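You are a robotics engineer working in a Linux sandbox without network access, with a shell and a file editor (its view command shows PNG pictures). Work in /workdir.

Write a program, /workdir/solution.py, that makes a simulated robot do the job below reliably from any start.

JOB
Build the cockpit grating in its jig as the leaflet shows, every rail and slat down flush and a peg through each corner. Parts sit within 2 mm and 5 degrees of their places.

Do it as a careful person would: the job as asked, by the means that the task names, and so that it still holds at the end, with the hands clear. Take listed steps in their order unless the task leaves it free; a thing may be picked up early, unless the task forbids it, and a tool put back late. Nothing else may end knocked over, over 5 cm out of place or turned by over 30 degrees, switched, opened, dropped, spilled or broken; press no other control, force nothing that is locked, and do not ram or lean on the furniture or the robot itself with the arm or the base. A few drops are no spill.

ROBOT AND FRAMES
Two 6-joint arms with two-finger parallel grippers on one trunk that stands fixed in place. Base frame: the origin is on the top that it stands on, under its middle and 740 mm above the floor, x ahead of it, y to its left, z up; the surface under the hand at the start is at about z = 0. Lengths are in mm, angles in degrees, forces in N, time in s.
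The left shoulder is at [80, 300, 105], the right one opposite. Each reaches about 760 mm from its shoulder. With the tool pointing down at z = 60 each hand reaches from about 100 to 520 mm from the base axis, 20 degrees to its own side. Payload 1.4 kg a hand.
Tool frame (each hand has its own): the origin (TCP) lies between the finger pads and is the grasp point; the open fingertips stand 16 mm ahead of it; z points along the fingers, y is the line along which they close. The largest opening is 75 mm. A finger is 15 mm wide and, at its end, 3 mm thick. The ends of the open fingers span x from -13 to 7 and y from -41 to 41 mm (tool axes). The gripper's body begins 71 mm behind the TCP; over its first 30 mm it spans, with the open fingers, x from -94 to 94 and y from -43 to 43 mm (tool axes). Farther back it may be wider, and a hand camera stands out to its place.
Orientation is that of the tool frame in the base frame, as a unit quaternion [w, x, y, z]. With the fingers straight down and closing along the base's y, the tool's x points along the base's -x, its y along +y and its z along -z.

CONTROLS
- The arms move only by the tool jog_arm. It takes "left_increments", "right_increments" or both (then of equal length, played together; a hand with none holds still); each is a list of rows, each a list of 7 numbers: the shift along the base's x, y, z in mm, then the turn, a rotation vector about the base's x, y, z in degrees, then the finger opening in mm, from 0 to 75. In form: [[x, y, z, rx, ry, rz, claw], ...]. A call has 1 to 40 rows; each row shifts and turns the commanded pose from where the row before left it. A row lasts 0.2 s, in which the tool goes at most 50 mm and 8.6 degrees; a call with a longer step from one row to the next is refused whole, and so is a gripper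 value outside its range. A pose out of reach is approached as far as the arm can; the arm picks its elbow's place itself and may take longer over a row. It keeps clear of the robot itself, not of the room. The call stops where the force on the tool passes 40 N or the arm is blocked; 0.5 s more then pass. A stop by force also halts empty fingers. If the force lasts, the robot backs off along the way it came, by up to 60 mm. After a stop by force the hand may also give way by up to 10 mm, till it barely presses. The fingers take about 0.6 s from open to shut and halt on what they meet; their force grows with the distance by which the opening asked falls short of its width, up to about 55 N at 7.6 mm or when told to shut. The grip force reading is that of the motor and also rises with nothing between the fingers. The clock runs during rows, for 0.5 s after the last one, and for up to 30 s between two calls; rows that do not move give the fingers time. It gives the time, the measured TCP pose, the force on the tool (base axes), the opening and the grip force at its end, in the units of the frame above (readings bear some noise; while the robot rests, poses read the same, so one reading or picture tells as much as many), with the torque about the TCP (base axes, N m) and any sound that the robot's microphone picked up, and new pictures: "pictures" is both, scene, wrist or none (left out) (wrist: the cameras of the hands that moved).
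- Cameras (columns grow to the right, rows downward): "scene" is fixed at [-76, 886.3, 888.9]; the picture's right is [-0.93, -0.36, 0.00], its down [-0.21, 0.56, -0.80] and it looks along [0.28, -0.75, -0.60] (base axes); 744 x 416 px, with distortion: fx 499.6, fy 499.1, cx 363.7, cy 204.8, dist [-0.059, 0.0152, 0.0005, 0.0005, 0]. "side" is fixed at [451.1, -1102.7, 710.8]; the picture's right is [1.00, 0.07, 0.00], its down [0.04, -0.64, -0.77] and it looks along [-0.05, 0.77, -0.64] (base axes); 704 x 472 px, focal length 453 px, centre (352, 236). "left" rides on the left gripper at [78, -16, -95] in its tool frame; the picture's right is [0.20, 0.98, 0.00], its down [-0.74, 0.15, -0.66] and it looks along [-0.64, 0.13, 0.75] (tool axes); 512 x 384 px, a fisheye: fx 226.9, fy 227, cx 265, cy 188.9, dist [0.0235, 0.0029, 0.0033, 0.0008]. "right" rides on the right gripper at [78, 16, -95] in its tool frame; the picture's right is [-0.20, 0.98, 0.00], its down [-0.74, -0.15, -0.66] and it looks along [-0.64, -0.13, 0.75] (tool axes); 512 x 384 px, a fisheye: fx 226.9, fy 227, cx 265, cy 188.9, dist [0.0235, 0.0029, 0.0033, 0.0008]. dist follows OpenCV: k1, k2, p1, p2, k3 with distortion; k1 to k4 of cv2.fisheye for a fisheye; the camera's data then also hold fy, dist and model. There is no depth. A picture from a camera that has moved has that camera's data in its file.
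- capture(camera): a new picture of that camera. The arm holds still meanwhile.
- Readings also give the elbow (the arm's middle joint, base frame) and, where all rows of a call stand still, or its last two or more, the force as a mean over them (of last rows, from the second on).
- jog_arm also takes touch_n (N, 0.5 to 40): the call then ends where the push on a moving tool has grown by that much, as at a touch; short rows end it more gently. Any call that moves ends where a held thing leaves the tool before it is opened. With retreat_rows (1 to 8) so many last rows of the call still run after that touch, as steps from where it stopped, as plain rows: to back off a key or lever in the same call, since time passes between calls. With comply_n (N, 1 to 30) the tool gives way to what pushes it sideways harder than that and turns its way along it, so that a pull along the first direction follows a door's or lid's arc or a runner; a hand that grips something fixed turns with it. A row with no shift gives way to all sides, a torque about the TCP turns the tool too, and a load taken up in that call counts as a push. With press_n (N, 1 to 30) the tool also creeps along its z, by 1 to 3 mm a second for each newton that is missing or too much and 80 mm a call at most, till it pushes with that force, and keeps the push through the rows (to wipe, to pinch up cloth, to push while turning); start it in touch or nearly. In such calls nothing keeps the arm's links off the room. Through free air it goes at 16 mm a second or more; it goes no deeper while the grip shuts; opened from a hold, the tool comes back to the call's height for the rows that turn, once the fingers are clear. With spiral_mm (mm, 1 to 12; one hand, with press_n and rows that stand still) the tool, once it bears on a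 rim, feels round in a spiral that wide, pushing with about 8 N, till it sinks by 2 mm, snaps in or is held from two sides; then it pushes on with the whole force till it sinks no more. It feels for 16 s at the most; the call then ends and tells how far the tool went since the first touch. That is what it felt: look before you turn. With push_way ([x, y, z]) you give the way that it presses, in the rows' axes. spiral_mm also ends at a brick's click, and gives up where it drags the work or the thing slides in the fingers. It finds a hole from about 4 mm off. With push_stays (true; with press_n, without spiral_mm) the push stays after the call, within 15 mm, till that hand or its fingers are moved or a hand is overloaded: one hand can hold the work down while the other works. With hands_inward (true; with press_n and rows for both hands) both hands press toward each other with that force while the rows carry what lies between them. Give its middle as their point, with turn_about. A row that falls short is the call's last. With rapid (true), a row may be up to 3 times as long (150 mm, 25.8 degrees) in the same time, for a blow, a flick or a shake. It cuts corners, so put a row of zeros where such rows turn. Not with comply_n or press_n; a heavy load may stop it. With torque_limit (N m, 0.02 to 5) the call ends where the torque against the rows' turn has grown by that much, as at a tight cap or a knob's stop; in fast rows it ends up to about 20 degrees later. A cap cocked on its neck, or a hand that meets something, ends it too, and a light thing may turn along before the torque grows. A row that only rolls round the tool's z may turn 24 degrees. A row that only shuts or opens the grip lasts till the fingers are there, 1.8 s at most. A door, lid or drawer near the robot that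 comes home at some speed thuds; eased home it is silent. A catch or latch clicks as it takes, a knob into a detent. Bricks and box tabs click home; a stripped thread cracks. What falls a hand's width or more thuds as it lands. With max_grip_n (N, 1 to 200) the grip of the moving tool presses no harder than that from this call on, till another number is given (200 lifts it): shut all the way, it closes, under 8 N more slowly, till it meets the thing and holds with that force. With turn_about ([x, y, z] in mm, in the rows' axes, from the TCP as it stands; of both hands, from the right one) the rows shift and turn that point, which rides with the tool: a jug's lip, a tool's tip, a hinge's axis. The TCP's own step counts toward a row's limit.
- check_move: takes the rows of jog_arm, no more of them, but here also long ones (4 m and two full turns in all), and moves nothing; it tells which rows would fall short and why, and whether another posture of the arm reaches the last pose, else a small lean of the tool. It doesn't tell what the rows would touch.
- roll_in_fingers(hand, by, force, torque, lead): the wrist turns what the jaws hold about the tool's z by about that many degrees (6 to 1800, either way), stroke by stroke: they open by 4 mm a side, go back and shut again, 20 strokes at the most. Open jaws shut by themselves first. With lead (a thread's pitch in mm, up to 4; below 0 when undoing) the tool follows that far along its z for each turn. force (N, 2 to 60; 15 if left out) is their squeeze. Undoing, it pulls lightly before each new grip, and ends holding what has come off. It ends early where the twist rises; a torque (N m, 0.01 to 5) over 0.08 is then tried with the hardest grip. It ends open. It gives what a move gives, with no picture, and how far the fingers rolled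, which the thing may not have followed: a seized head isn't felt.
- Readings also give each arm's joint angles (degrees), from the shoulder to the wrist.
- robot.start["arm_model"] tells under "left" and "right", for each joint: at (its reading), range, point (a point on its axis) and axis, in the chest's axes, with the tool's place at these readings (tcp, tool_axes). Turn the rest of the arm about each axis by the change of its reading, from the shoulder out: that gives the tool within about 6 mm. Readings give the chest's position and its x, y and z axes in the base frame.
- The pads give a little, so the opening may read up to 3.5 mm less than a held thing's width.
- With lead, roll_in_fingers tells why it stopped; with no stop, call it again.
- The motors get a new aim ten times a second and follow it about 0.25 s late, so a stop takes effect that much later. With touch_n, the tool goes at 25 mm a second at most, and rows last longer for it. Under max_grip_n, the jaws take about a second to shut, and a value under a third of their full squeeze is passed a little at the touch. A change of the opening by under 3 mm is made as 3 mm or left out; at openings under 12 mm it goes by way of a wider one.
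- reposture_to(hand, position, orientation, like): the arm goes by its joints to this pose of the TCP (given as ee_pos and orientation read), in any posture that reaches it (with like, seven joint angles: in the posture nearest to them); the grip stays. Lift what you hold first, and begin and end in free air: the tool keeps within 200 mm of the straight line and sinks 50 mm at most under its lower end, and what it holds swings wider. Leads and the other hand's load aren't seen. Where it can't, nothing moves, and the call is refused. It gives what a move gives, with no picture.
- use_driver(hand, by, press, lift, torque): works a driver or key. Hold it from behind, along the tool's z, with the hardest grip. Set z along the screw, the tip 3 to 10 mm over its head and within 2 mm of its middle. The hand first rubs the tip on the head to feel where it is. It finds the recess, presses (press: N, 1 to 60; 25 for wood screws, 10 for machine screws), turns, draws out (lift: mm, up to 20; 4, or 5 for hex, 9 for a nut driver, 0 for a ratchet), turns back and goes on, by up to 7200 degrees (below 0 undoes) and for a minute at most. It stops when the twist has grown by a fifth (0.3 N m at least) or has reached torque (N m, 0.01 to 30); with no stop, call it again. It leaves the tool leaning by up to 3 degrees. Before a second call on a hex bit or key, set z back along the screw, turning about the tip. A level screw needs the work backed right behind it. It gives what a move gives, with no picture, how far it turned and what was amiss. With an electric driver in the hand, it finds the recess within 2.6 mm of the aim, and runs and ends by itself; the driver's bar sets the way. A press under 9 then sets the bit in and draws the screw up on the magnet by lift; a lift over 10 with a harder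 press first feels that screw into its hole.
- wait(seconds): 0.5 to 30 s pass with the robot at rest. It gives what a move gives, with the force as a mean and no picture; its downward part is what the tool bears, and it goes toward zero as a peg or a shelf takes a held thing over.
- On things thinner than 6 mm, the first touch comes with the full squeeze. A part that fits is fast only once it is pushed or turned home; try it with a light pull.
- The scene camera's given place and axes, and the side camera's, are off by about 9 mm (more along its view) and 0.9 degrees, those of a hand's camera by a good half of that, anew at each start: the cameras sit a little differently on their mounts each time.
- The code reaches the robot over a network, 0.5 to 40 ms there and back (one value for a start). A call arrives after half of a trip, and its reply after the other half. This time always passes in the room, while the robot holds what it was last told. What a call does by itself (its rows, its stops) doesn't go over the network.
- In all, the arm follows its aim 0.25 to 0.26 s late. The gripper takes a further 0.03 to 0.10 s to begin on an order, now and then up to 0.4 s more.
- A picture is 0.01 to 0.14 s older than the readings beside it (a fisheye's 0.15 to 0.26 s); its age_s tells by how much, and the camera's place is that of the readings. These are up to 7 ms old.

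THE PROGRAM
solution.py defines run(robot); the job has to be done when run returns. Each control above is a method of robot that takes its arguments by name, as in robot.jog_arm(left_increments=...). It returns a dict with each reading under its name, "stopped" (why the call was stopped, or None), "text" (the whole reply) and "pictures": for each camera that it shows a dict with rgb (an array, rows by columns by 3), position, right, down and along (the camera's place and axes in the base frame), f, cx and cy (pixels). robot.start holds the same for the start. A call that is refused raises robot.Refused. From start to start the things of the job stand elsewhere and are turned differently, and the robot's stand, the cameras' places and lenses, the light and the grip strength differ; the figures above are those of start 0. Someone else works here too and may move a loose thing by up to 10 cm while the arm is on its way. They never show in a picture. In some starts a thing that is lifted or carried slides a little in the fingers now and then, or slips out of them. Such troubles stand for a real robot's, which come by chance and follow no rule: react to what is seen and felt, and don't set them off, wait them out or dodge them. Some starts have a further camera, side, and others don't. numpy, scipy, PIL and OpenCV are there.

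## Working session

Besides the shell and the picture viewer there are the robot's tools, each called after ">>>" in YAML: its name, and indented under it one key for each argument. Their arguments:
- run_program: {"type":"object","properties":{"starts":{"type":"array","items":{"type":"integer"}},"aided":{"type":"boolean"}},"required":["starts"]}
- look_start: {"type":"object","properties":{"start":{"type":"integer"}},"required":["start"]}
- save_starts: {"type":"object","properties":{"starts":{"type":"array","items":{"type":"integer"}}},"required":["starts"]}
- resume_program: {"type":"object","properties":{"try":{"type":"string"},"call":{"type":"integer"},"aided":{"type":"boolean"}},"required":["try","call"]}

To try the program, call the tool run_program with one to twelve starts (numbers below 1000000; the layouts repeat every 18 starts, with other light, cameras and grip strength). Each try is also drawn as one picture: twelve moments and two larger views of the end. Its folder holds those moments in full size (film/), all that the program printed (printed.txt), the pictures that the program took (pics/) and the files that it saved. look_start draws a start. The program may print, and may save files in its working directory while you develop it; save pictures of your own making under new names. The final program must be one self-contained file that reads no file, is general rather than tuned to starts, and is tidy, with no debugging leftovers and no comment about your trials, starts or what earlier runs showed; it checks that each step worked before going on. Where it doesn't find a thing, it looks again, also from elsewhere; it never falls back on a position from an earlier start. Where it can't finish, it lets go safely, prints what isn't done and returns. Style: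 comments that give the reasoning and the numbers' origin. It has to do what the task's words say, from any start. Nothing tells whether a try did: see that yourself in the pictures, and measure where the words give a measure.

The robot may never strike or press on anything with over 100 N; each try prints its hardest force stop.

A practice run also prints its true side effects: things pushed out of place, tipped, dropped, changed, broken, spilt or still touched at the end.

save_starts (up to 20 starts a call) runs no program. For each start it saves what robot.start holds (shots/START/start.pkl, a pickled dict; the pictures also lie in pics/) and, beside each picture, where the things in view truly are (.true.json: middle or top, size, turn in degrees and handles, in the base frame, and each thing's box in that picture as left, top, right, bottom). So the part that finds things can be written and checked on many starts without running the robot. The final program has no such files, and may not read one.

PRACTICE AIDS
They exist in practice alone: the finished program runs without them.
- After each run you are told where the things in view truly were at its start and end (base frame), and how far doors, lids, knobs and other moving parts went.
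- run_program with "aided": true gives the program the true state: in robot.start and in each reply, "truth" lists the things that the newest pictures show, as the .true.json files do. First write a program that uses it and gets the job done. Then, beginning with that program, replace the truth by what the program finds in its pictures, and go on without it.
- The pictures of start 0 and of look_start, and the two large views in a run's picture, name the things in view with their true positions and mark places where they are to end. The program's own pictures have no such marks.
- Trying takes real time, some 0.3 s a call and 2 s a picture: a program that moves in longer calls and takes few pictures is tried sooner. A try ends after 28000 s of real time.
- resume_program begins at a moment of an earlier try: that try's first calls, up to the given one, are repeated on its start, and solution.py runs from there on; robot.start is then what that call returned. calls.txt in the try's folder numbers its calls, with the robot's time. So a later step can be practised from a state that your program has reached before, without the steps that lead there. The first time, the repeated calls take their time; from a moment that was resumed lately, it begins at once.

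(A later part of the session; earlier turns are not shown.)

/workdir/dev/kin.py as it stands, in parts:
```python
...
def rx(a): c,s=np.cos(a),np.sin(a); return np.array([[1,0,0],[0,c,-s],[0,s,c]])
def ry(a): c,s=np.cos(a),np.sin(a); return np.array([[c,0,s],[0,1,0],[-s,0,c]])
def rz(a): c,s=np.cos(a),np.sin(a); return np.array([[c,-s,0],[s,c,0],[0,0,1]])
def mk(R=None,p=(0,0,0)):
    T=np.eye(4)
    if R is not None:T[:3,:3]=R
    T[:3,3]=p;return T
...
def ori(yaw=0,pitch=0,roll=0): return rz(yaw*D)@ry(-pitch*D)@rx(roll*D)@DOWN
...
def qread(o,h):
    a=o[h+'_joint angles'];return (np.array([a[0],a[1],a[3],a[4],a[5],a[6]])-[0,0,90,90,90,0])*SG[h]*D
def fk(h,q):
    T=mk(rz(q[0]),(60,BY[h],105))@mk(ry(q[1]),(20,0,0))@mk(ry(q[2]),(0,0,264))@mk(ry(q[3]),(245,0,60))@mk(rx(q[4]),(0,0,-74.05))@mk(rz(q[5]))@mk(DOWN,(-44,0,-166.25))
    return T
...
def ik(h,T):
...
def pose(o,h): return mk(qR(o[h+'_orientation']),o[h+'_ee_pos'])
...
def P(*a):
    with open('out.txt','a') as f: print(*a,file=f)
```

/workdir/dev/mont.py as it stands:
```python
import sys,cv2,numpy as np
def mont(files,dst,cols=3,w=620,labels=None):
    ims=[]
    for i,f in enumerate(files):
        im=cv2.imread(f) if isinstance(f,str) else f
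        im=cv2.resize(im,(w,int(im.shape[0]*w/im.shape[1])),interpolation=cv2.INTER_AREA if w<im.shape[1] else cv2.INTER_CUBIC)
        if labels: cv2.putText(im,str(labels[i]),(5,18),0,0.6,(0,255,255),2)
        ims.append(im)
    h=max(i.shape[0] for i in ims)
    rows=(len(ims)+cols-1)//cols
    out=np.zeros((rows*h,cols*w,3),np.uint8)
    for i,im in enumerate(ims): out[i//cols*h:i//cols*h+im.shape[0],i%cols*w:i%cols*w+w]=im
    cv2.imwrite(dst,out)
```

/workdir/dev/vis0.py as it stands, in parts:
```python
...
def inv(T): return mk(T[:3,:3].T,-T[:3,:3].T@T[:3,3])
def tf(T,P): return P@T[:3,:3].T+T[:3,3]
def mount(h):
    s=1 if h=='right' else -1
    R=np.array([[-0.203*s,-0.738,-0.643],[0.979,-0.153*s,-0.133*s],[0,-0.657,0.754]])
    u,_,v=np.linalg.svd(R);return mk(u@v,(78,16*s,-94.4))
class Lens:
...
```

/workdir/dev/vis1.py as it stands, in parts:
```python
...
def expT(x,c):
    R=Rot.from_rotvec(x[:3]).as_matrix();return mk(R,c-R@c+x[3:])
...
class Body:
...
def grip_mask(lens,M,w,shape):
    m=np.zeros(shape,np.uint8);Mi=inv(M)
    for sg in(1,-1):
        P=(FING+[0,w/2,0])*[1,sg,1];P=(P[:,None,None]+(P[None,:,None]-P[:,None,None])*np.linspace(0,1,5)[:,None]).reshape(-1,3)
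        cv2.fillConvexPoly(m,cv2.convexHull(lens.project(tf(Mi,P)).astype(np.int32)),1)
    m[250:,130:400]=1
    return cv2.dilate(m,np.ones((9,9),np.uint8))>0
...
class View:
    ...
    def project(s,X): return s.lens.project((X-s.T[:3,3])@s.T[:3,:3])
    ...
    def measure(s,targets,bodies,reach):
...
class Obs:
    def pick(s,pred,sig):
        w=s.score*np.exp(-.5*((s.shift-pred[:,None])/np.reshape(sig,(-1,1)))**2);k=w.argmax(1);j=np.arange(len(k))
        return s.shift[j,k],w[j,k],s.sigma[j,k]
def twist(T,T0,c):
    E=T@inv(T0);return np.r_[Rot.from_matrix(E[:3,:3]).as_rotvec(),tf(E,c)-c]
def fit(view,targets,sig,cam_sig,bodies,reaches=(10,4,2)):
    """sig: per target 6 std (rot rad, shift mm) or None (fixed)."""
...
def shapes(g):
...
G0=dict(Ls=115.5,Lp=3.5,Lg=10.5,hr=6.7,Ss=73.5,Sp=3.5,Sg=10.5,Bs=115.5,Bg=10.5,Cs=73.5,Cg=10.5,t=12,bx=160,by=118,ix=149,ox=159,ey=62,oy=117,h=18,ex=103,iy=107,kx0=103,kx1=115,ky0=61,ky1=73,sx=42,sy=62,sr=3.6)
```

View /workdir/dev/a.png

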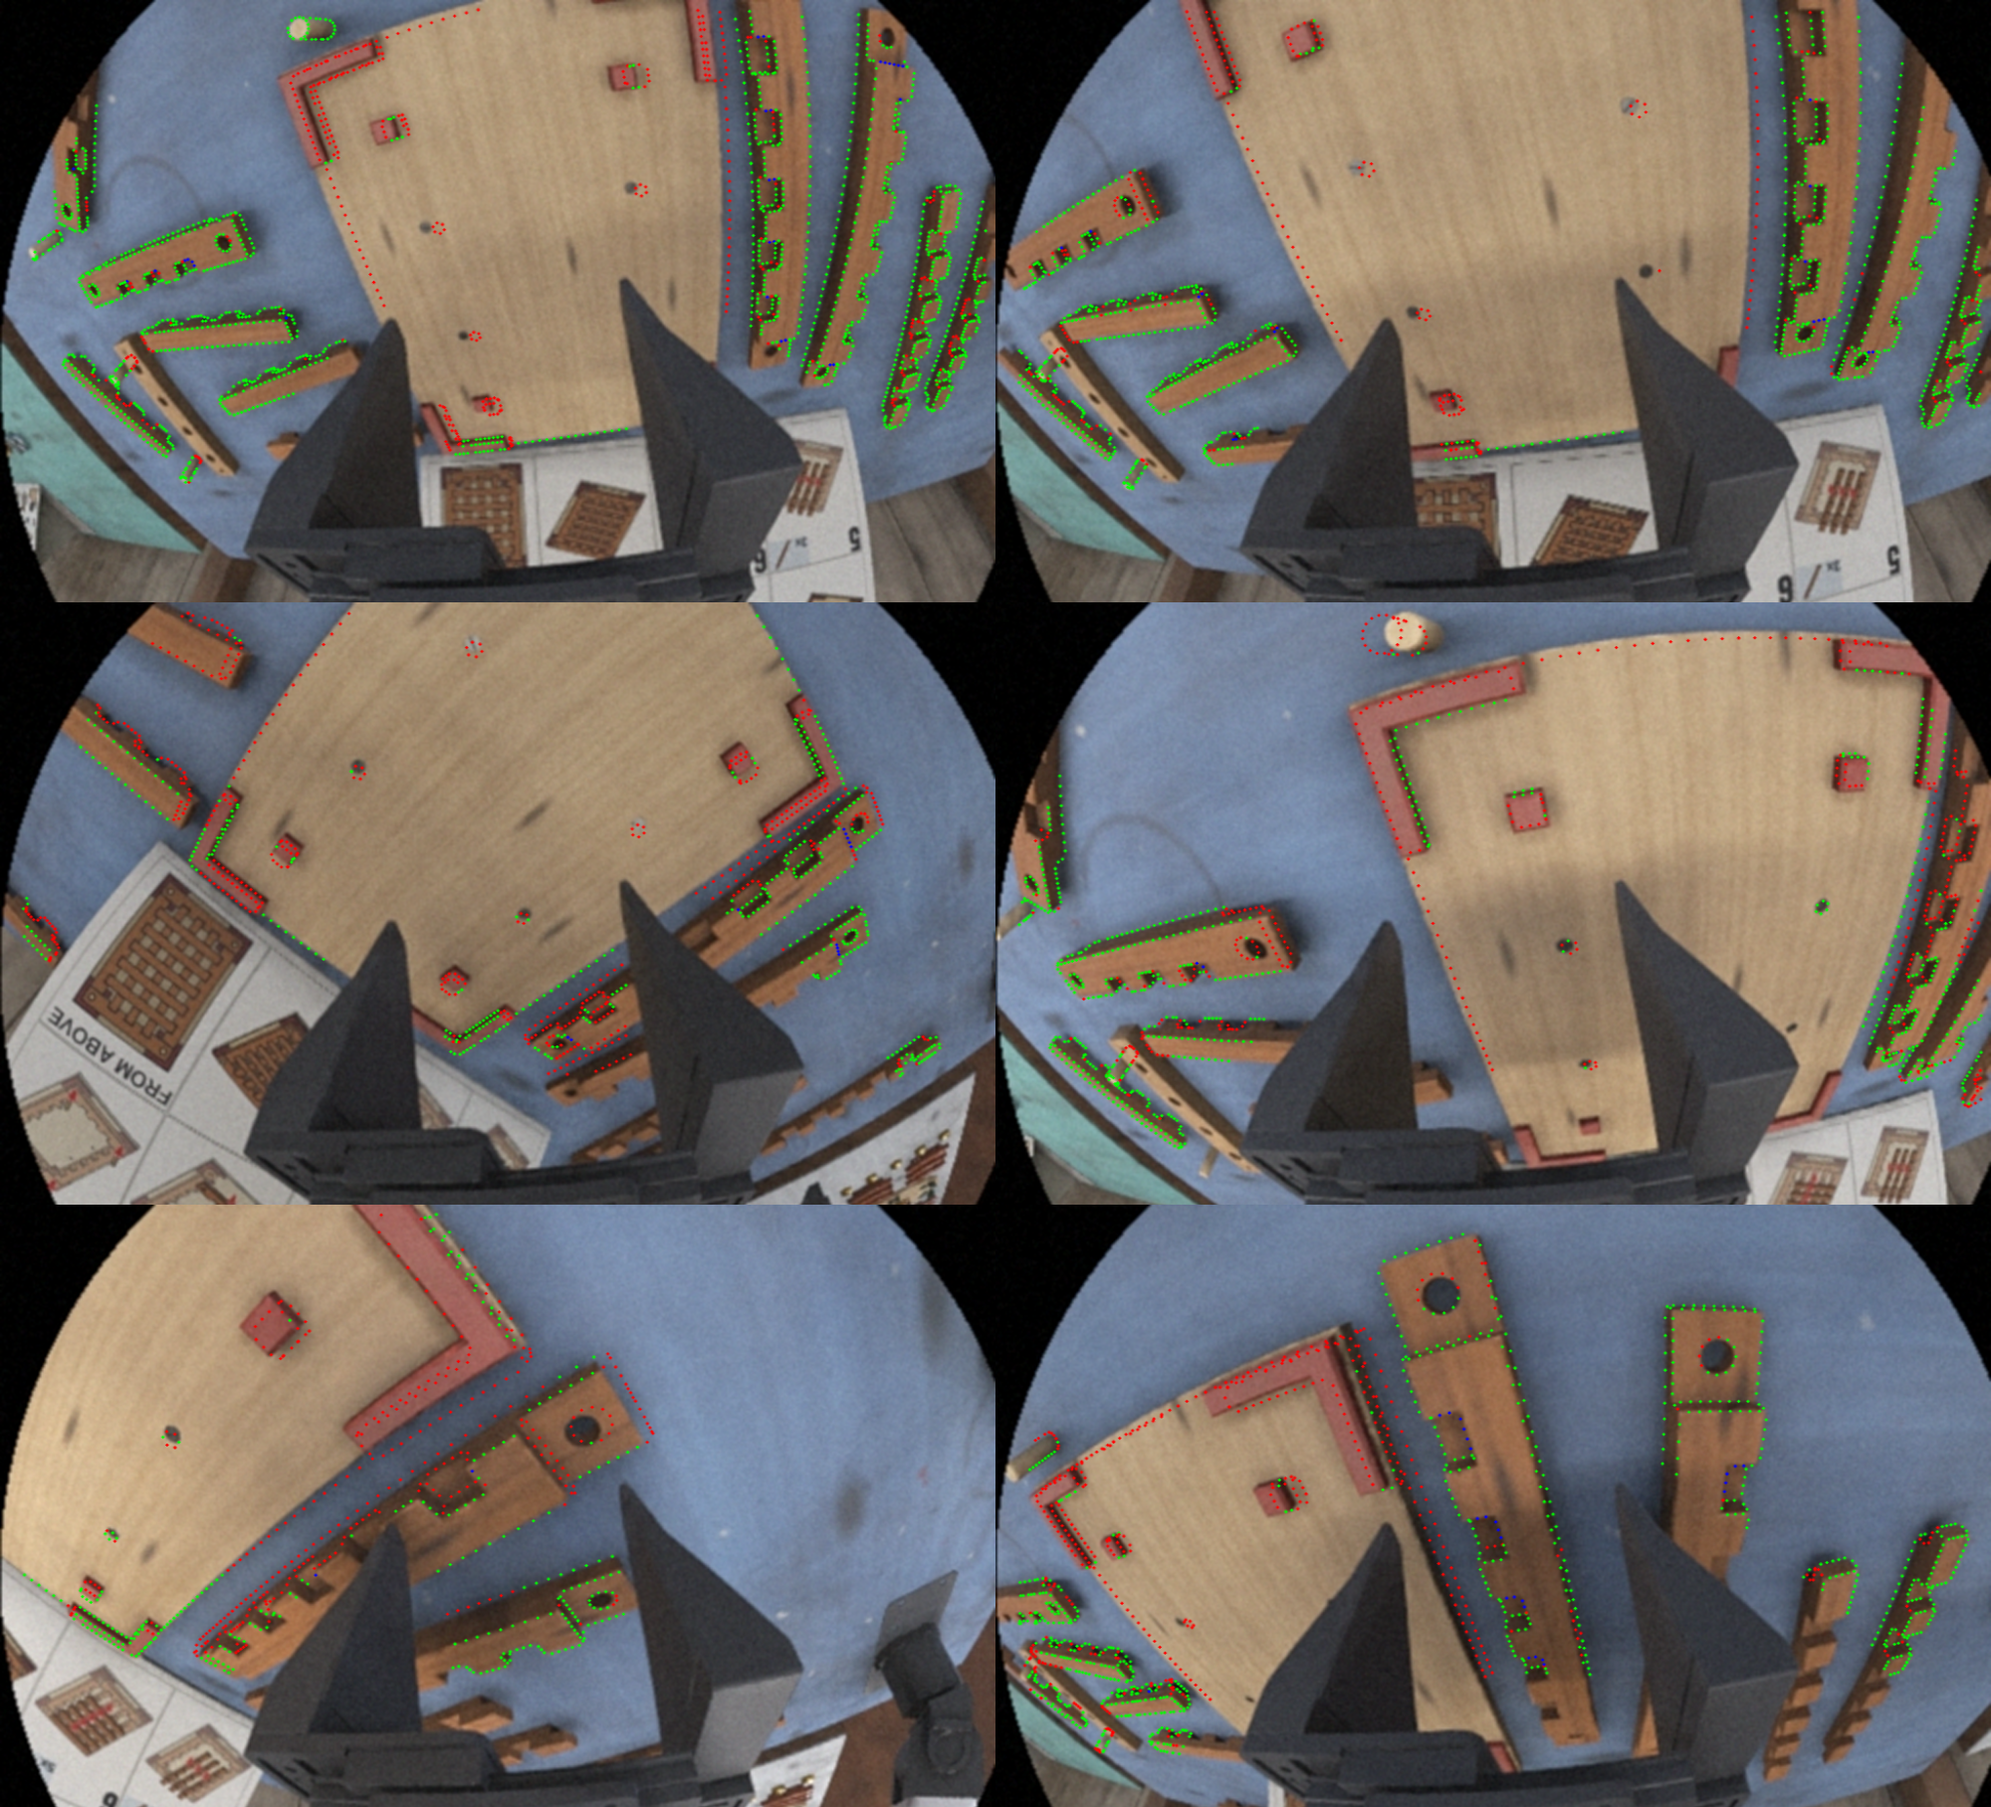

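```bash
cd /workdir; cat > dev/t4.py <<'E'
from vis1 import *
from mont import mont
log=pickle.load(open('runs/004_start0/log.pkl','rb'))
G=dict(G0);G['ex']=102.5
S=shapes(G)
bodies=[Body('jig',S['jig'],mk(None,(398,-189,0)))]
for t in log[1]['truth']:
    bodies.append(Body(t['name'],S[t['name']],mk(rz(t['yaw']*D),[*t['centre'][:2],0])))
TB=[b.T.copy() for b in bodies]
views=[];ids=[i for i,o in enumerate(log) if o['pictures'] and i not in(28,29,30,31,32,33) and i<36]
for i in ids:
    o=log[i];h=o['hand'];p=o['pictures'][h];L=Lens(p)
    v=View(p,pose(o,h)@mount(h),grip_mask(L,mount(h),o[h+'_grip_width'],(384,512)));v.T0=v.T.copy();v.o=o
    if h=='right': v.T=expT(np.array([-1.5*D,1.8*D,-1.2*D,4,4,12]),v.T[:3,3])@v.T
    m=fit(v,bodies,[None]*len(bodies),np.array([.05]*3+[10]*3),bodies,(24,16,10,5,3));views.append(v)
keys=list(G);ch=0.
for it in range(7):
    S=shapes(G)
    for b in bodies:b.shape=S[b.kind]
    dS={k:shapes({**G,k:G[k]+1e-3}) for k in keys}
    nb=len(bodies);n=6*len(views)+3*nb+len(keys)+1;H=np.zeros((n,n));r=np.zeros(n);st=[]
    for a,v in enumerate(views):
        m=fit(v,bodies,[None]*nb,np.array([.05]*3+[10]*3),bodies,(6,3) if it<2 else (3,));v.m=m
        m=v.measure(bodies,bodies,3);sh,w,sd=m.pick(np.zeros(len(m.X)),2 if it<3 else 1.2);J=np.zeros((len(sh),n))
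        J[:,6*a:6*a+6]=-np.c_[np.cross(m.X-v.T[:3,3],m.g),m.g]
        for k,b in enumerate(bodies):
            i=m.own==k;o=6*len(views)+3*k
            J[i,o:o+3]=np.c_[np.cross(m.X[i]-b.T[:3,3],m.g[i])[:,2],m.g[i,:2]]
            if b.kind=='corner peg':continue
            gb=m.g[i]@b.T[:3,:3];ix=m.idx[i]
            for j,key in enumerate(keys):
                P2=dS[key][b.kind].P
                if len(P2)==len(b.shape.P):J[i,n-1-len(keys)+j]=((P2-b.shape.P)[ix]*gb).sum(1)/1e-3
            a1=(gb*b.shape.N1[ix]).sum(1);a2=(gb*b.shape.N2[ix]).sum(1)
            J[i,-1]=-(a1*a2>0)*np.sign(a1)*np.minimum(abs(a1),abs(a2))*(b.shape.kind[ix]==1)
        wt=w/sd**2/6*np.clip(np.linalg.norm(m.g,axis=1),0,1)**2;H+=(J.T*wt)@J;r+=J.T@(wt*sh);st.append(np.sqrt((w*sh*sh).sum()/w.sum()))
    pr=np.r_[np.full(6*len(views),1e-4),np.tile([1/(.3*D)**2,1/.3**2,1/.3**2],nb),np.full(len(keys)+1,.1)];o=6*len(views);pr[o:o+3]=1e-3
    for k,b in enumerate(bodies):r[o+3*k:o+3*k+3]-=pr[o+3*k:o+3*k+3]*twist(b.T,TB[k],b.T[:3,3])[2:5]
    C=np.linalg.inv(H+np.diag(pr));x=C@r
    for a,v in enumerate(views):v.T=expT(x[6*a:6*a+6],v.T[:3,3])@v.T
    for k,b in enumerate(bodies):b.T=expT(np.r_[0,0,x[o+3*k:o+3*k+3],0],b.T[:3,3])@b.T
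    for j,key in enumerate(keys):G[key]+=x[n-1-len(keys)+j]
    print(it,np.mean(st),'chamfer',x[-1])
print({k:'%.2f+-%.2f'%(G[k],C[n-1-len(keys)+j,n-1-len(keys)+j]**.5) for j,k in enumerate(keys)})
print('jig',bodies[0].T[:3,3],np.arctan2(bodies[0].T[1,0],bodies[0].T[0,0])/D)
for i,v in zip(ids,views):print(i,v.o['hand'][0],twist(v.T,v.T0,v.T0[:3,3])*[57.3,57.3,57.3,1,1,1],'%.2f'%v.m.w.mean())
pickle.dump(([(i,v.T) for i,v in zip(ids,views)],[b.T for b in bodies],G),open('dev/ba4.pkl','wb'))
print(views[8].pal.reshape(6,6,3)[:5].round().astype(int).tolist())
E
python3 dev/t4.py
```

```text
Traceback (most recent call last):
  File "/workdir/dev/t4.py", line 35, in <module>
    J[i,-1]=-(a1*a2>0)*np.sign(a1)*np.minimum(abs(a1),abs(a2))*(b.shape.kind[ix]==1)
            ^^^^^^^^^^
TypeError: The numpy boolean negative, the `-` operator, is not supported, use the `~` operator or the logical_not function instead.
```

```bash
cd /workdir; sed -i 's/=-(a1\*a2>0)\*/=-1.*(a1*a2>0)*/' dev/t4.py; python3 dev/t4.py
```

```text
0 0.6489519234735347 chamfer 0.6697829499380739
1 0.48864370958568815 chamfer 0.7294274427181184
2 0.4509772375681831 chamfer 0.729320355786284
3 0.4221493598638569 chamfer 0.6988887373531754
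4 0.42153753164867813 chamfer 0.6970187446292592
5 0.4218588745106946 chamfer 0.6972658827027556
6 0.42192365113593916 chamfer 0.6970999238612292
{'Ls': '115.76+-0.06', 'Lp': '4.07+-0.05', 'Lg': '10.23+-0.04', 'hr': '5.95+-0.04', 'Ss': '74.27+-0.39', 'Sp': '3.62+-0.07', 'Sg': '10.26+-0.06', 'Bs': '115.69+-0.20', 'Bg': '10.22+-0.05', 'Cs': '73.96+-0.16', 'Cg': '10.17+-0.09', 't': '12.27+-0.07', 'bx': '162.19+-0.08', 'by': '120.21+-0.07', 'ix': '148.34+-0.08', 'ox': '159.98+-0.08', 'ey': '58.04+-0.08', 'oy': '118.36+-0.07', 'h': '18.64+-0.07', 'ex': '99.83+-0.09', 'iy': '106.71+-0.07', 'kx0': '99.89+-0.09', 'kx1': '113.92+-0.09', 'ky0': '59.56+-0.07', 'ky1': '73.49+-0.08', 'sx': '41.97+-0.11', 'sy': '63.06+-0.10', 'sr': '3.56+-0.07'}
jig [ 395.3  -190.02    0.  ] -0.012127193480438773
1 r [ 1.16  2.17 -1.14  4.25  9.82 15.  ] 0.76
2 r [ 1.39  1.84 -0.79 10.77  9.28 15.31] 0.72
3 r [ 1.36  2.53 -0.99 12.63  5.78 11.44] 0.73
4 r [ 1.69  2.17 -0.87 13.48  7.33 12.08] 0.73
5 r [ 0.62  2.25 -1.21  3.93  7.81 15.03] 0.69
6 r [ 1.79  2.08 -0.93  5.35 14.96 10.5 ] 0.64
7 r [ 1.98  2.36 -1.02  7.99 16.82  8.78] 0.60
9 r [-0.81  2.21 -0.97  4.38  4.78 14.51] 0.79
10 r [-0.92  2.2  -1.06  4.48  4.97 14.32] 0.81
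11 r [-2.05  1.53 -1.14  5.93  2.19 12.49] 0.76
12 r [-1.41  2.05 -0.82  4.57  4.82 13.62] 0.79
13 r [-1.55  1.96 -1.16  5.12  3.62 13.25] 0.80
14 r [-0.85  2.26 -0.81  3.4   6.32 14.1 ] 0.78
15 r [-1.32  1.94 -1.21  0.5  -0.88 14.18] 0.80
16 r [-2.38  1.7  -1.19  0.3  -6.95 13.39] 0.75
17 r [-2.45  1.49 -1.07  1.47 -7.42 13.13] 0.70
18 r [-2.69  1.1  -1.11  2.4  -8.12 12.91] 0.77
19 r [-2.75  1.01 -0.77  6.19  1.59 10.41] 0.73
21 l [-0.41 -0.38 -2.06  3.4   7.26 -4.94] 0.78
22 l [-0.36 -0.7  -2.03  3.04  6.83 -5.35] 0.80
23 l [-0.15 -0.97 -1.84  9.04 -3.57 -3.89] 0.75
24 l [-0.05 -0.71 -1.68  9.32 -1.11 -4.21] 0.78
25 l [ 0.79 -0.84 -1.9  10.67 -0.96 -5.89] 0.75
27 r [-1.5   1.95 -0.85  4.36  4.42 13.94] 0.78
35 l [ 0.24 -1.54 -1.38  8.47 -4.88 -2.72] 0.78
[[[95, 104, 122], [45, 51, 63], [45, 51, 63], [45, 51, 63], [45, 51, 63], [32, 36, 44]], [[147, 106, 80], [65, 44, 32], [66, 47, 36], [73, 54, 44], [61, 43, 31], [71, 47, 32]], [[140, 120, 98], [78, 67, 54], [78, 67, 54], [82, 76, 71], [78, 67, 54], [55, 47, 38]], [[132, 79, 73], [67, 43, 40], [42, 17, 13], [83, 45, 42], [75, 37, 31], [47, 30, 28]], [[202, 184, 157], [101, 91, 77], [117, 103, 86], [120, 107, 91], [86, 76, 63], [60, 53, 44]]]
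```

```bash
cd /workdir
cat > dev/t5.py <<'E'
from vis1 import *
from scipy.optimize import least_squares
log=pickle.load(open('runs/004_start0/log.pkl','rb'))
V,BT,G=pickle.load(open('dev/ba4.pkl','rb'))
h='right'
def torque(q):
    E=mk(rz(0),(0,0,0));pts=[];ax=[]
    T1=mk(ry(q[1]),(20,0,0));T2=T1@mk(ry(q[2]),(0,0,264));T3=T2@mk(ry(q[3]),(245,0,60));T4=T3@mk(rx(q[4]),(0,0,-74.05));T5=T4@mk(rz(q[5]))
    ms=[(1.47,tf(T1,np.array([0,0,130.]))),(.98,tf(T2,np.array([122,0,54.]))),(.47,tf(T3,np.array([0,0,-57.]))),(.4,tf(T4,np.array([0,0,-4.]))),(.7,tf(T5,np.array([-5,0,-80.])))]
    out=[0]
    for k,(T,a) in enumerate([(T1,1),(T2,1),(T3,1),(T4,0),(T5,2)]):
        out.append(sum(np.cross(p-T[:3,3],[0,0,-9.81*m])@T[:3,a] for m,p in ms[k:])/1000)
    return np.array(out)
data=[]
prev={}
for i,o in enumerate(log):
    hh=o['hand'];q=ik(hh,pose(o,hh));dq=q-prev.get(hh,q);prev[hh]=q
    if i in dict(V) and hh==h: data.append((i,q,dict(V)[i],torque(q),np.sign(dq),q-ik(hh,o['cmd'])))
def res(x,mode):
    r=[]
    for i,q,T,tq,sd,lag in data:
        qq=q+x[:6]*D
        if mode>0:qq=qq+x[12:18]*D*tq
        if mode>1:qq=qq+x[18:24]*D*sd
        if mode>2:qq=qq+x[24:30]*D*np.sin(q)+x[30:36]*D*np.cos(q)
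        Tm=fk(h,qq)@mk(Rot.from_rotvec(x[6:9]*D).as_matrix(),x[9:12])@mount(h)
        r.append(twist(T,Tm,T[:3,3])*[200,200,200,1,1,1])
    return np.r_[np.concatenate(r),x/np.r_[[3]*6,[.5]*3,[5]*3,[1]*6,[1]*6,[1]*12]*.5]
for mode in range(4):
    s=least_squares(res,np.zeros(36),args=(mode,));R=s.fun[:-36].reshape(-1,6)*[.2865,.2865,.2865,1,1,1]
    print(mode,R.std(0));print(s.x.reshape(6,6))
    if mode==2:
        for d,rr in zip(data,R):print(d[0],rr,d[4],d[3])
E
python3 dev/t5.py
```

```text
0 [0.37 0.28 0.15 2.37 4.98 2.13]
[[  0.18   2.26  -0.18   0.17  -0.78  -1.15]
 [ -0.14   0.21   0.01   1.83   2.96 -23.08]
 [  0.     0.     0.     0.     0.     0.  ]
 [  0.     0.     0.     0.     0.     0.  ]
 [  0.     0.     0.     0.     0.     0.  ]
 [  0.     0.     0.     0.     0.     0.  ]]
1 [0.3  0.36 0.14 2.57 4.89 1.33]
[[  0.21   3.92   0.21   0.14  -0.77  -1.18]
 [ -0.18   0.18   0.01   3.     2.61 -23.72]
 [  0.    -0.15  -0.13   0.72   6.72   0.04]
 [  0.     0.     0.     0.     0.     0.  ]
 [  0.     0.     0.     0.     0.     0.  ]
 [  0.     0.     0.     0.     0.     0.  ]]
2 [0.28 0.26 0.46 2.38 4.32 0.98]
[[ -0.01   2.79  -0.39   0.47  -0.68  -0.98]
 [ -0.1    0.05  -0.    -0.45   4.14 -21.55]
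 [  0.    -0.09   0.07   0.75   5.3    0.04]
 [ -0.59  -0.06   0.03   0.13   0.03  -0.09]
 [  0.     0.     0.     0.     0.     0.  ]
 [  0.     0.     0.     0.     0.     0.  ]]
1 [ 0.39 -0.2   0.34  3.73  7.39  0.3 ] [ 1.  1.  1. -1.  1. -1.] [ 0.    8.04  5.11 -0.01  0.02 -0.  ]
2 [ 0.48 -0.18 -0.58  1.52  4.45  1.59] [-1.  1. -1.  1. -1. -1.] [ 0.   10.05  4.85 -0.29  0.04 -0.  ]
3 [ 0.3   0.17 -0.71  5.13  5.59  0.08] [-1. -1.  1. -1.  1. -1.] [ 0.    6.82  4.94 -0.05 -0.03 -0.  ]
4 [ 0.36 -0.07 -0.4   5.82  6.77  0.1 ] [-1.  1. -1.  1. -1.  1.] [ 0.    7.92  5.03 -0.02 -0.02  0.  ]
5 [ 0.37 -0.22  0.44  3.75  5.28  0.93] [ 1.  1. -1.  1. -1.  1.] [ 0.   10.09  5.13 -0.02  0.01 -0.  ]
6 [ 0.44  0.14 -0.52  3.77  2.99  0.26] [-1.  1. -1. -1. -1. -1.] [ 0.   11.68  5.59  0.53  0.03  0.  ]
7 [ 0.15  0.52 -0.64  6.31  2.62  0.1 ] [-1. -1.  1. -1. -1. -1.] [ 0.   11.32  5.75  0.61  0.05 -0.  ]
9 [ 0.05 -0.33  0.5   0.57  0.99 -0.93] [ 1. -1.  1. -1.  1. -1.] [ 0.    6.1   4.99 -0.04 -0.   -0.  ]
10 [-0.01 -0.43  0.41  0.33  0.71 -2.45] [ 1. -1.  1. -1.  1. -1.] [ 0.    4.83  4.96 -0.06 -0.   -0.  ]
11 [-0.21 -0.35  0.34  1.57 -1.97 -1.1 ] [ 1.  1. -1.  1.  1. -1.] [ 0.    7.4   5.05 -0.02 -0.02  0.  ]
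12 [-0.09 -0.1  -0.33  2.48 -4.18  0.41] [-1.  1. -1.  1. -1.  1.] [ 0.    9.15  5.12 -0.02 -0.01  0.  ]
13 [-0.09 -0.43  0.32 -2.08 -1.1  -0.4 ] [ 1. -1.  1.  1.  1. -1.] [ 0.    7.53  5.01 -0.03 -0.01 -0.  ]
14 [-0.05  0.36 -0.33  1.93 -3.11  2.01] [-1.  1. -1. -1. -1.  1.] [ 0.   11.69  5.06 -0.02 -0.   -0.  ]
15 [ 0.25 -0.27  0.44  1.13 -2.97  0.39] [ 1. -1.  1.  1.  1.  1.] [ 0.    9.28  5.03 -0.04  0.02  0.  ]
16 [-0.38  0.3   0.37  3.97 -3.06  0.47] [ 1.  1. -1. -1.  1. -1.] [ 0.   10.82  5.36  0.21 -0.03 -0.  ]
17 [-0.03  0.17  0.5   4.84 -4.43 -0.22] [ 1. -1.  1. -1. -1. -1.] [ 0.    9.07  5.33  0.21 -0.03  0.  ]
18 [-0.09  0.01  0.46  5.93 -5.69 -1.22] [ 1. -1.  1. -1. -1. -1.] [ 0.    7.98  5.26  0.22 -0.02  0.  ]
19 [-0.55 -0.14 -0.47  7.34 -5.99 -0.49] [-1.  1. -1.  1. -1. -1.] [ 0.    9.27  5.09 -0.02 -0.02  0.  ]
27 [-0.09 -0.03 -0.37  1.17 -4.48 -0.07] [-1.  1. -1. -1. -1.  1.] [ 0.    7.03  5.11 -0.04 -0.01 -0.  ]
3 [0.26 0.23 0.86 0.98 1.93 0.89]
[[ -0.06   1.97  -1.7    1.2   -0.7   -1.66]
 [ -0.08  -0.12   0.01  -0.73   4.08 -17.86]
 [ -0.     0.17  -0.09   1.4    1.95   0.05]
 [ -0.21  -0.11  -0.06   0.07   0.02  -0.11]
 [ -1.5   -2.04   0.49   0.54  -1.14   0.5 ]
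 [  0.15  -0.73   1.49   0.44   0.06   0.8 ]]
```

```bash
cd /workdir; cat > dev/t6.py <<'E'
exec(open('dev/t5.py').read().split('def res')[0])
def res(x,mode):
    r=[]
    for i,q,T,tq,sd,lag in data:
        qq=q+x[:6]*D
        if mode>0:qq=qq+x[12:18]*D*tq
        if mode>1:qq=qq+x[18:24]*D*sd
        Tm=expT(x[24:30]*[D,D,D,1,1,1],np.array([60,-300,0.]))@fk(h,qq)@mk(Rot.from_rotvec(x[6:9]*D).as_matrix(),x[9:12])@mount(h)
        r.append(twist(T,Tm,T[:3,3])*[200,200,200,1,1,1])
    return np.r_[np.concatenate(r),x/np.r_[[3]*6,[.5]*3,[5]*3,[1]*6,[1]*6,[1]*3,[10]*3]*.5]
for mode in range(3):
    s=least_squares(res,np.zeros(30),args=(mode,));R=s.fun[:-30].reshape(-1,6)*[.2865,.2865,.2865,1,1,1]
    print(mode,R.std(0));print(s.x.reshape(5,6))
    if mode==0:
        for d,rr in zip(data,R):
            Rz=rz(-d[1][0]);print(d[0],Rz@rr[:3],Rz@rr[3:],d[4],d[5]/D)
E
python3 dev/t6.py
```

```text
0 [0.12 0.19 0.14 0.4  0.46 0.4 ]
[[ -0.03   0.31   0.07   3.02  -0.46  -0.96]
 [  0.05  -0.49  -0.     1.44   3.63 -15.53]
 [  0.    -0.    -0.     0.     0.     0.  ]
 [  0.     0.     0.    -0.    -0.     0.  ]
 [  0.01  -0.5   -0.    14.16   0.86  -7.27]]
1 [-0.06 -0.06 -0.15] [-0.35  0.23  0.53] [ 1.  1.  1. -1.  1. -1.] [-0.1  -0.43 -0.2   0.02  0.09  0.33]
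2 [ 0.12 -0.18  0.08] [-0.07  0.38 -0.48] [-1.  1. -1.  1. -1. -1.] [ 0.12 -0.43  0.46 -0.49  0.07  0.48]
3 [-0.05  0.05 -0.04] [ 0.06 -0.92  0.23] [-1. -1.  1. -1.  1. -1.] [-0.21  1.09 -0.69  0.4   0.17  0.7 ]
4 [ 0.01 -0.04  0.09] [-0.04  0.03  0.39] [-1.  1. -1.  1. -1.  1.] [ 0.12 -0.49  0.37 -0.11  0.12 -0.12]
5 [ 0.04 -0.12 -0.23] [-0.12 -0.55 -0.08] [ 1.  1. -1.  1. -1.  1.] [-0.02 -0.58  0.25 -0.17 -0.07 -0.32]
6 [0.05 0.26 0.17] [-0.41  0.2   0.48] [-1.  1. -1. -1. -1. -1.] [ 0.34 -1.73  2.46 -1.18  0.41  0.38]
7 [-0.35  0.59  0.09] [0.06 0.85 0.14] [-1. -1.  1. -1. -1. -1.] [0.4  0.66 0.06 0.37 0.18 0.18]
9 [ 0.08 -0.13 -0.  ] [-0.05 -0.67  0.14] [ 1. -1.  1. -1.  1. -1.] [ 0.51  0.54 -1.09  0.93 -0.3  -0.63]
10 [ 0.02 -0.12 -0.09] [-0.11 -0.4   0.06] [ 1. -1.  1. -1.  1. -1.] [ 0.4   0.64 -0.79  0.98 -0.24 -0.51]
11 [ 0.02 -0.2  -0.16] [ 0.31 -0.82  0.22] [ 1.  1. -1.  1.  1. -1.] [ 0.39 -0.2  -0.23  0.17 -0.02 -0.28]
12 [ 0.02 -0.09  0.16] [ 0.36  0.49 -0.24] [-1.  1. -1.  1. -1.  1.] [ 0.39 -0.39 -0.54  0.49 -0.13 -0.62]
13 [ 0.01 -0.11 -0.18] [ 0.49 -0.73 -0.3 ] [ 1. -1.  1.  1.  1. -1.] [ 0.17  1.15 -1.04 -0.07 -0.11 -0.06]
14 [-0.03 -0.09  0.17] [-0.71  0.93 -0.82] [-1.  1. -1. -1. -1.  1.] [ 0.34  0.45 -0.68 -0.2  -0.27 -0.57]
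15 [ 0.06 -0.19 -0.23] [-0.3   0.17 -0.97] [ 1. -1.  1.  1.  1.  1.] [-0.21  0.75 -0.5   0.09 -0.14 -0.2 ]
16 [-0.25  0.21 -0.13] [-0.08 -0.13  0.13] [ 1.  1. -1. -1.  1. -1.] [ 0.07  0.17 -1.14  1.06 -0.44  0.19]
17 [ 0.03  0.18 -0.  ] [ 0.14 -0.2  -0.01] [ 1. -1.  1. -1. -1. -1.] [-0.26  0.53 -0.34  0.55  0.22  0.43]
18 [ 0.02  0.17 -0.04] [ 0.07 -0.35  0.12] [ 1. -1.  1. -1. -1. -1.] [-0.13  0.81 -0.57  0.46  0.28  0.27]
19 [-0.03 -0.06  0.21] [-0.05  0.3  -0.02] [-1.  1. -1.  1. -1. -1.] [ 0.18 -0.07 -0.28  0.19  0.    0.51]
27 [ 0.1  -0.13  0.12] [-0.21  0.42  0.49] [-1.  1. -1. -1. -1.  1.] [ 0.19 -0.29  0.24  0.42 -0.35 -0.42]
1 [0.09 0.11 0.14 0.46 0.46 0.3 ]
[[ -0.02   0.11  -0.2    3.05  -0.42  -0.97]
 [  0.08  -0.5   -0.     1.49   3.59 -12.56]
 [  0.     0.02   0.04   0.71   0.42   0.  ]
 [ -0.    -0.    -0.     0.     0.    -0.  ]
 [ -0.01  -0.48  -0.    14.23   0.76  -4.48]]
2 [0.09 0.1  0.07 0.28 0.26 0.17]
[[ -0.08  -0.18   0.02   3.16  -0.39  -0.91]
 [  0.12  -0.51  -0.     0.65   3.86 -12.81]
 [ -0.     0.04  -0.     0.54   0.12   0.  ]
 [ -0.13  -0.06  -0.01  -0.06  -0.01  -0.03]
 [ -0.01  -0.49  -0.01  13.83   0.84  -5.36]]
```

```bash
cd /workdir
cat > dev/t7.py <<'E'
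from vis1 import *
from mont import mont
from scipy.optimize import least_squares
log=pickle.load(open('runs/004_start0/log.pkl','rb'))
V,BT,G=pickle.load(open('dev/ba4.pkl','rb'));V=dict(V)
x=np.array([[ -0.03,0.31,0.07,3.02,-0.46,-0.96],[0.01,-0.5,0,14.16,0.86,-7.27+6]])
ims=[]
for i,pl in((35,0),(43,1),(45,1)):
    o=log[i];q=ik('right',pose(o,'right'));Tt=expT(x[1]*[D,D,D,1,1,1],np.array([60,-300,0.]))@fk('right',q+x[0]*D)
    Tc=V[35]@inv(pose(log[35],'left')@mount('left'))@pose(o,'left')@mount('left')
    p=o['pictures']['left'];a,b=np.meshgrid(np.arange(-130,130,.4),np.arange(-200,40,.4))
    Pt=np.stack([a,0*a,b] if pl==0 else [0*a,a,b],-1)
    uv=Lens(p).project(tf(inv(Tc)@Tt,Pt)).astype(np.float32)
    im=cv2.remap((255*(p['rgb'][:,:,::-1]/255.)**.6).astype(np.uint8),uv[...,0],uv[...,1],cv2.INTER_CUBIC)
    for k in range(-120,130,20):
        for l in range(-200,40,20):cv2.circle(im,(int((k+130)/.4),int((l+200)/.4)),2 if k and l else 3,(0,255,255) if k and l else (0,0,255),-1)
    ims.append(im)
cv2.imwrite('dev/a.png',np.hstack(ims))
def tips(rgb,lens,M,w):
    g=cv2.GaussianBlur(rgb.astype(np.float32).max(2),(0,0),.6);out=[]
    for s in(-1,1):
        u=lens.project(tf(inv(M),np.array([[2,s*(w/2+1.2),16],[4,s*(w/2+3),0]])));d=u[0]-u[1];d/=np.linalg.norm(d);e=np.array([-d[1],d[0]])
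        a,b=np.meshgrid(np.arange(-34,34,.25),np.arange(-30,30,.25),indexing='ij');q=(u[0]+a[...,None]*d+b[...,None]*e).astype(np.float32)
        z=cv2.remap(g,q[...,0],q[...,1],cv2.INTER_LINEAR);fg=np.percentile(z[:20],15);bg=np.percentile(z[-100:],40)
        n,l=cv2.connectedComponents((z<(fg+bg)/2).astype(np.uint8));k=np.bincount(l[:8][l[:8]>0]).argmax();m=l==k;top=np.flatnonzero(m.any(1))[-1]
        out.append(u[0]+a[top,0]*d+b[top-8:top-3][m[top-8:top-3]].mean()*e)
    return np.array(out)
R=[]
for i in range(18):
    s=pickle.load(open(f'shots/{i}/start.pkl','rb'))
    for h in('left','right'):
        p=s['pictures'][h];L=Lens(p);w=s[h+'_grip_width'];u=tips(p['rgb'],L,mount(h),w)
        r=least_squares(lambda x:(L.project(tf(inv(mount(h)),np.array([[x[0],x[1]+s*(w/2+1.2),x[2]] for s in(-1,1)])))-u).ravel(),[0,0,16])
        if r.cost<2:R.append(r.x)
R=np.array(R);print(len(R),np.median(R,0),R.mean(0),R.std(0))
for i in range(27,33):
    p=log[i]['pictures']['right'];w=log[i]['right_grip_width'];u=tips(p['rgb'],L,mount('right'),w)
    print(w,u.ravel(),np.linalg.norm(u[0]-u[1]))
E
python3 dev/t7.py
```

```text
24 [ 3.37 -0.25 18.58] [ 3.19 -0.07 20.58] [5.26 2.41 7.18]
74.9 [202.62 164.55 319.35 143.52] 118.61282891112292
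60.0 [212.92 162.25 307.57 145.25] 96.15997977949978
44.8 [223.4  159.77 295.78 146.85] 73.52370601182527
31.9 [232.87 157.88 285.61 148.39] 53.581910197327325
20.1 [241.61 156.15 276.03 149.94] 34.97644893710653
12.2 [247.45 155.19 269.79 150.75] 22.775365314075803
```

View /workdir/dev/a.png

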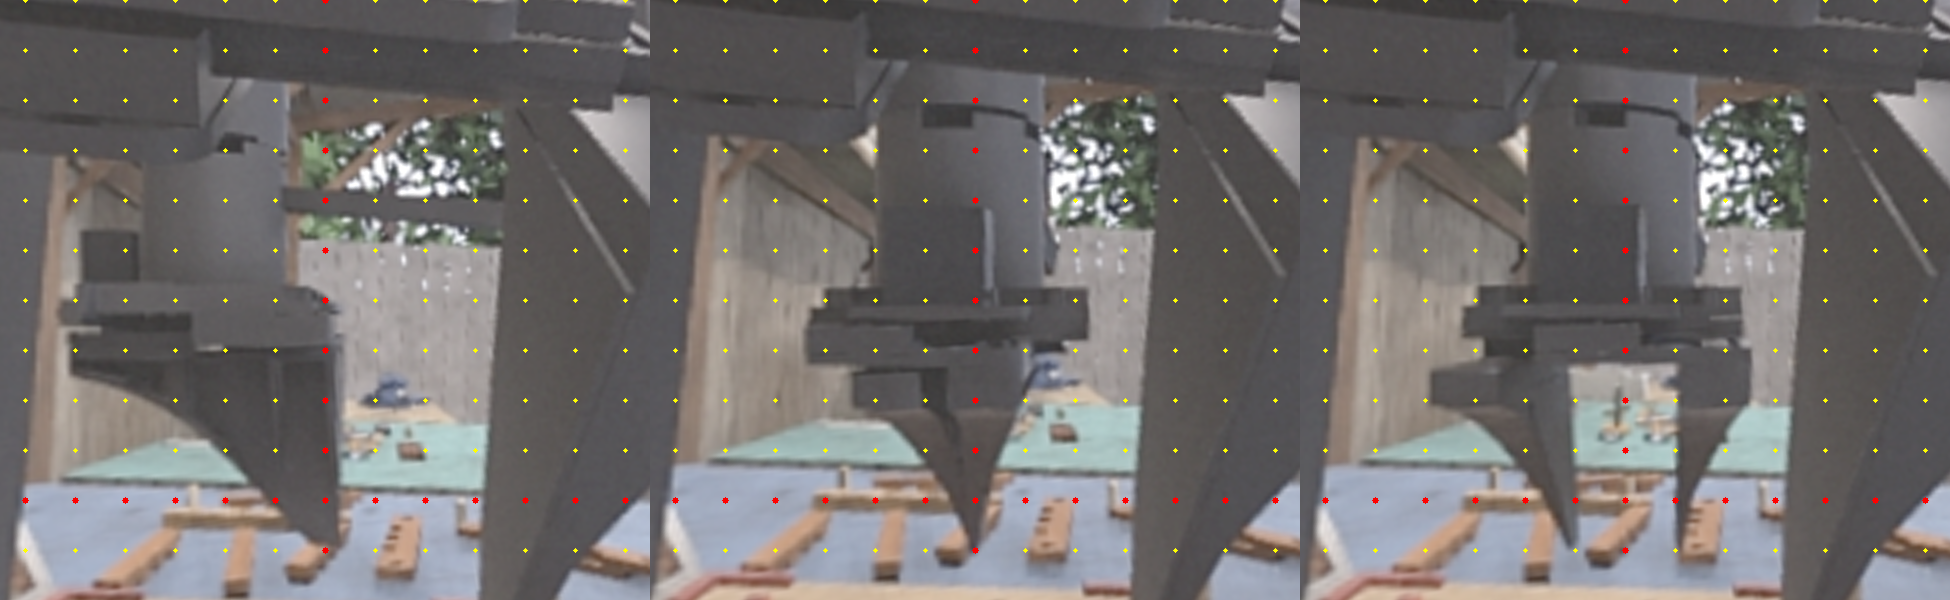

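```bash
cd /workdir
cat dev/kin.py > solution.py; cat >> solution.py <<'E'
def run(robot):
    h='right';S={'T':pose(robot.start,h)};rng=np.random.default_rng(0);rec=[]
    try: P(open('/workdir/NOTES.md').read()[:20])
    except Exception as e: P(e)
    def play(qs):
        rows=[];T=S['T']
        for q in qs:
            N=fk(h,q);rows.append([*map(float,N[:3,3]-T[:3,3]),*map(float,Rot.from_matrix(N[:3,:3]@T[:3,:3].T).as_rotvec(degrees=True)),30.]);T=N
        o=robot.jog_arm(right_increments=rows);S['T']=T;S['q']=qs[-1]
        q=(ik(h,pose(o,h))+qread(o,h))/2;rec.append((np.array(qs),q,o[h+'_ee_pos'],o[h+'_contact_force']));S['o']=o
        return q
    S['q']=ik(h,S['T'])
    def line(q,n): return list(np.linspace(S['q'],q,n+1)[1:])
    def err(T): 
        M=pose(S['o'],h);return '%5.1f %5.1f %5.1f %5.2f |'%(*(M[:3,3]-T[:3,3]),Rot.from_matrix(M[:3,:3]@T[:3,:3].T).as_rotvec(degrees=True)[2])
    for k in range(4):
        T=mk(ori([0,0,80,0][k]),[[395,-280,60],[390,-110,60],[480,-190,60],[300,-200,60]][k]);qg=ik(h,T);qu=ik(h,mk(None,(0,0,25))@T)
        play(line(qu,20));q=play(line(qg,4));s=err(T)
        c=qg.copy()
        for i in range(6): c=c+.7*(qg-q);q=play([c,c]);s+=err(T)
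        P('A',s);s=''
        off=np.zeros(6)
        for i in range(5):
            back=qu+np.array([1,0,0,0,1.5,1.5])*D
            q=play(line(back+off,3)+[back+off]+list(np.linspace(back,qg,7)[1:]+off)+[qg+off]);s+=err(T);off+=(qg-q)*(1 if i<2 else .6)
        P('D',s);s=''
        off=np.zeros(6);b=np.array([.45,1.1,1.1,.9,.6,.7])*D
        for i in range(5):
            q=play([qg+off+b*a*(-1)**j for j,a in enumerate(np.linspace(3,.5,12))]+[qg+off]*2);s+=err(T);off+=(qg-q)*(1 if i<2 else .6)
        P('C',s);s=''
        off=np.zeros(6)
        for i in range(5):
            q=play([qg+off+b*a*(-1)**(j//2) for j,a in enumerate(np.linspace(2,.3,20))]+[qg+off]*2);s+=err(T);off+=(qg-q)*(1 if i<2 else .6)
        P('C2',s)
    pickle.dump(rec,open('rec.pkl','wb'))
E
```

```text
(no output)
```

>>> run_program:
  starts: [0]
  aided: true

```text
start 0: the program crashed; ended at 26 s after 14 calls; force stops 0; side effects: none; picture: runs/005_start0/film.png
truly, at the start (base frame, mm): long rail middle [365.0, -28.0, 10.0], turned -177.0 degrees; long rail middle [399.0, 43.0, 10.0], turned -4.0 degrees; short rail middle [165.0, -489.0, 10.0], turned -41.0 degrees; short rail middle [312.0, -486.0, 10.0], turned -94.0 degrees; corner peg middle [218.0, -277.0, 17.0], turned -162.0 degrees; corner peg middle [394.0, -623.0, 17.0], turned 140.0 degrees; corner peg middle [243.0, -615.0, 17.0], turned 78.0 degrees; corner peg middle [552.0, -656.0, 17.0], turned -15.0 degrees; long bearer middle [495.0, 136.0, 10.0], turned 7.0 degrees; long bearer middle [483.0, 202.0, 10.0], turned 3.0 degrees; long bearer middle [319.0, 312.0, 10.0], turned -177.0 degrees; cross slat middle [753.0, -488.0, 10.0], turned 78.0 degrees; cross slat middle [440.0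, -700.0, 10.0], turned 20.0 degrees; cross slat middle [450.0, -422.0, 10.0], turned -81.0 degrees; cross slat middle [529.0, -407.0, 10.0], turned 91.0 degrees; cross slat middle [386.0, -466.0, 10.0], turned 81.0 degrees
truly, at the end (base frame, mm): long rail middle [365.0, -28.0, 10.0], turned -177.0 degrees; long rail middle [399.0, 43.0, 10.0], turned -4.0 degrees; short rail middle [165.0, -489.0, 10.0], turned -41.0 degrees; short rail middle [312.0, -486.0, 10.0], turned -94.0 degrees; corner peg middle [218.0, -277.0, 17.0], turned -162.0 degrees; corner peg middle [394.0, -623.0, 17.0], turned 140.0 degrees; corner peg middle [243.0, -615.0, 17.0], turned 78.0 degrees; corner peg middle [552.0, -656.0, 17.0], turned -15.0 degrees; long bearer middle [495.0, 136.0, 10.0], turned 7.0 degrees; long bearer middle [483.0, 202.0, 10.0], turned 3.0 degrees; long bearer middle [319.0, 312.0, 10.0], turned -177.0 degrees; cross slat middle [753.0, -488.0, 10.0], turned 78.0 degrees; cross slat middle [440.0, -700.0, 10.0], turned 20.0 degrees; cross slat middle [450.0, -422.0, 10.0], turned -81.0 degrees; cross slat middle [529.0, -407.0, 10.0], turned 91.0 degrees; cross slat middle [386.0, -466.0, 10.0], turned 81.0 degrees
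Traceback (most recent call last):
  File "solution.py", line 83, in run
    q=play([qg+off+b*a*(-1)**j for j,a in enumerate(np.linspace(3,.5,12))]+[qg+off]*2);s+=err(T);off+=(qg-q)*(1 if i<2 else .6)
  File "solution.py", line 63, in play
    o=robot.jog_arm(right_increments=rows);S['T']=T;S['q']=qs[-1]
Refused: row 1 steps farther than a row can; nothing moved
```

```bash
cd /workdir; cat runs/005_start0/out.txt
```

```text
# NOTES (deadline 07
A   1.5   0.1   4.6 -0.23 | -0.2   0.0   0.3  0.00 | -0.3   0.0   0.3  0.00 | -0.7   0.1  -2.0  0.00 | -0.9  -0.1  -2.1  0.00 | -0.2  -0.1  -0.9  0.11 | -0.2  -0.3  -0.8  0.11 |
D   0.3   3.2   2.4  0.46 |  0.0  -0.6   1.1  0.00 |  0.2  -1.1   0.2 -0.11 | -1.0   1.1  -0.5  0.11 | -0.7  -0.4  -1.2  0.11 |
```

```bash
cd /workdir; sed -i 's/np.linspace(3,.5,12)/np.linspace(2,.4,12)/; s/np.linspace(2,.3,20)/np.linspace(1.6,.3,20)/; s/line(back+off,3)/line(back+off,4)/' solution.py
```

```text
(no output)
```

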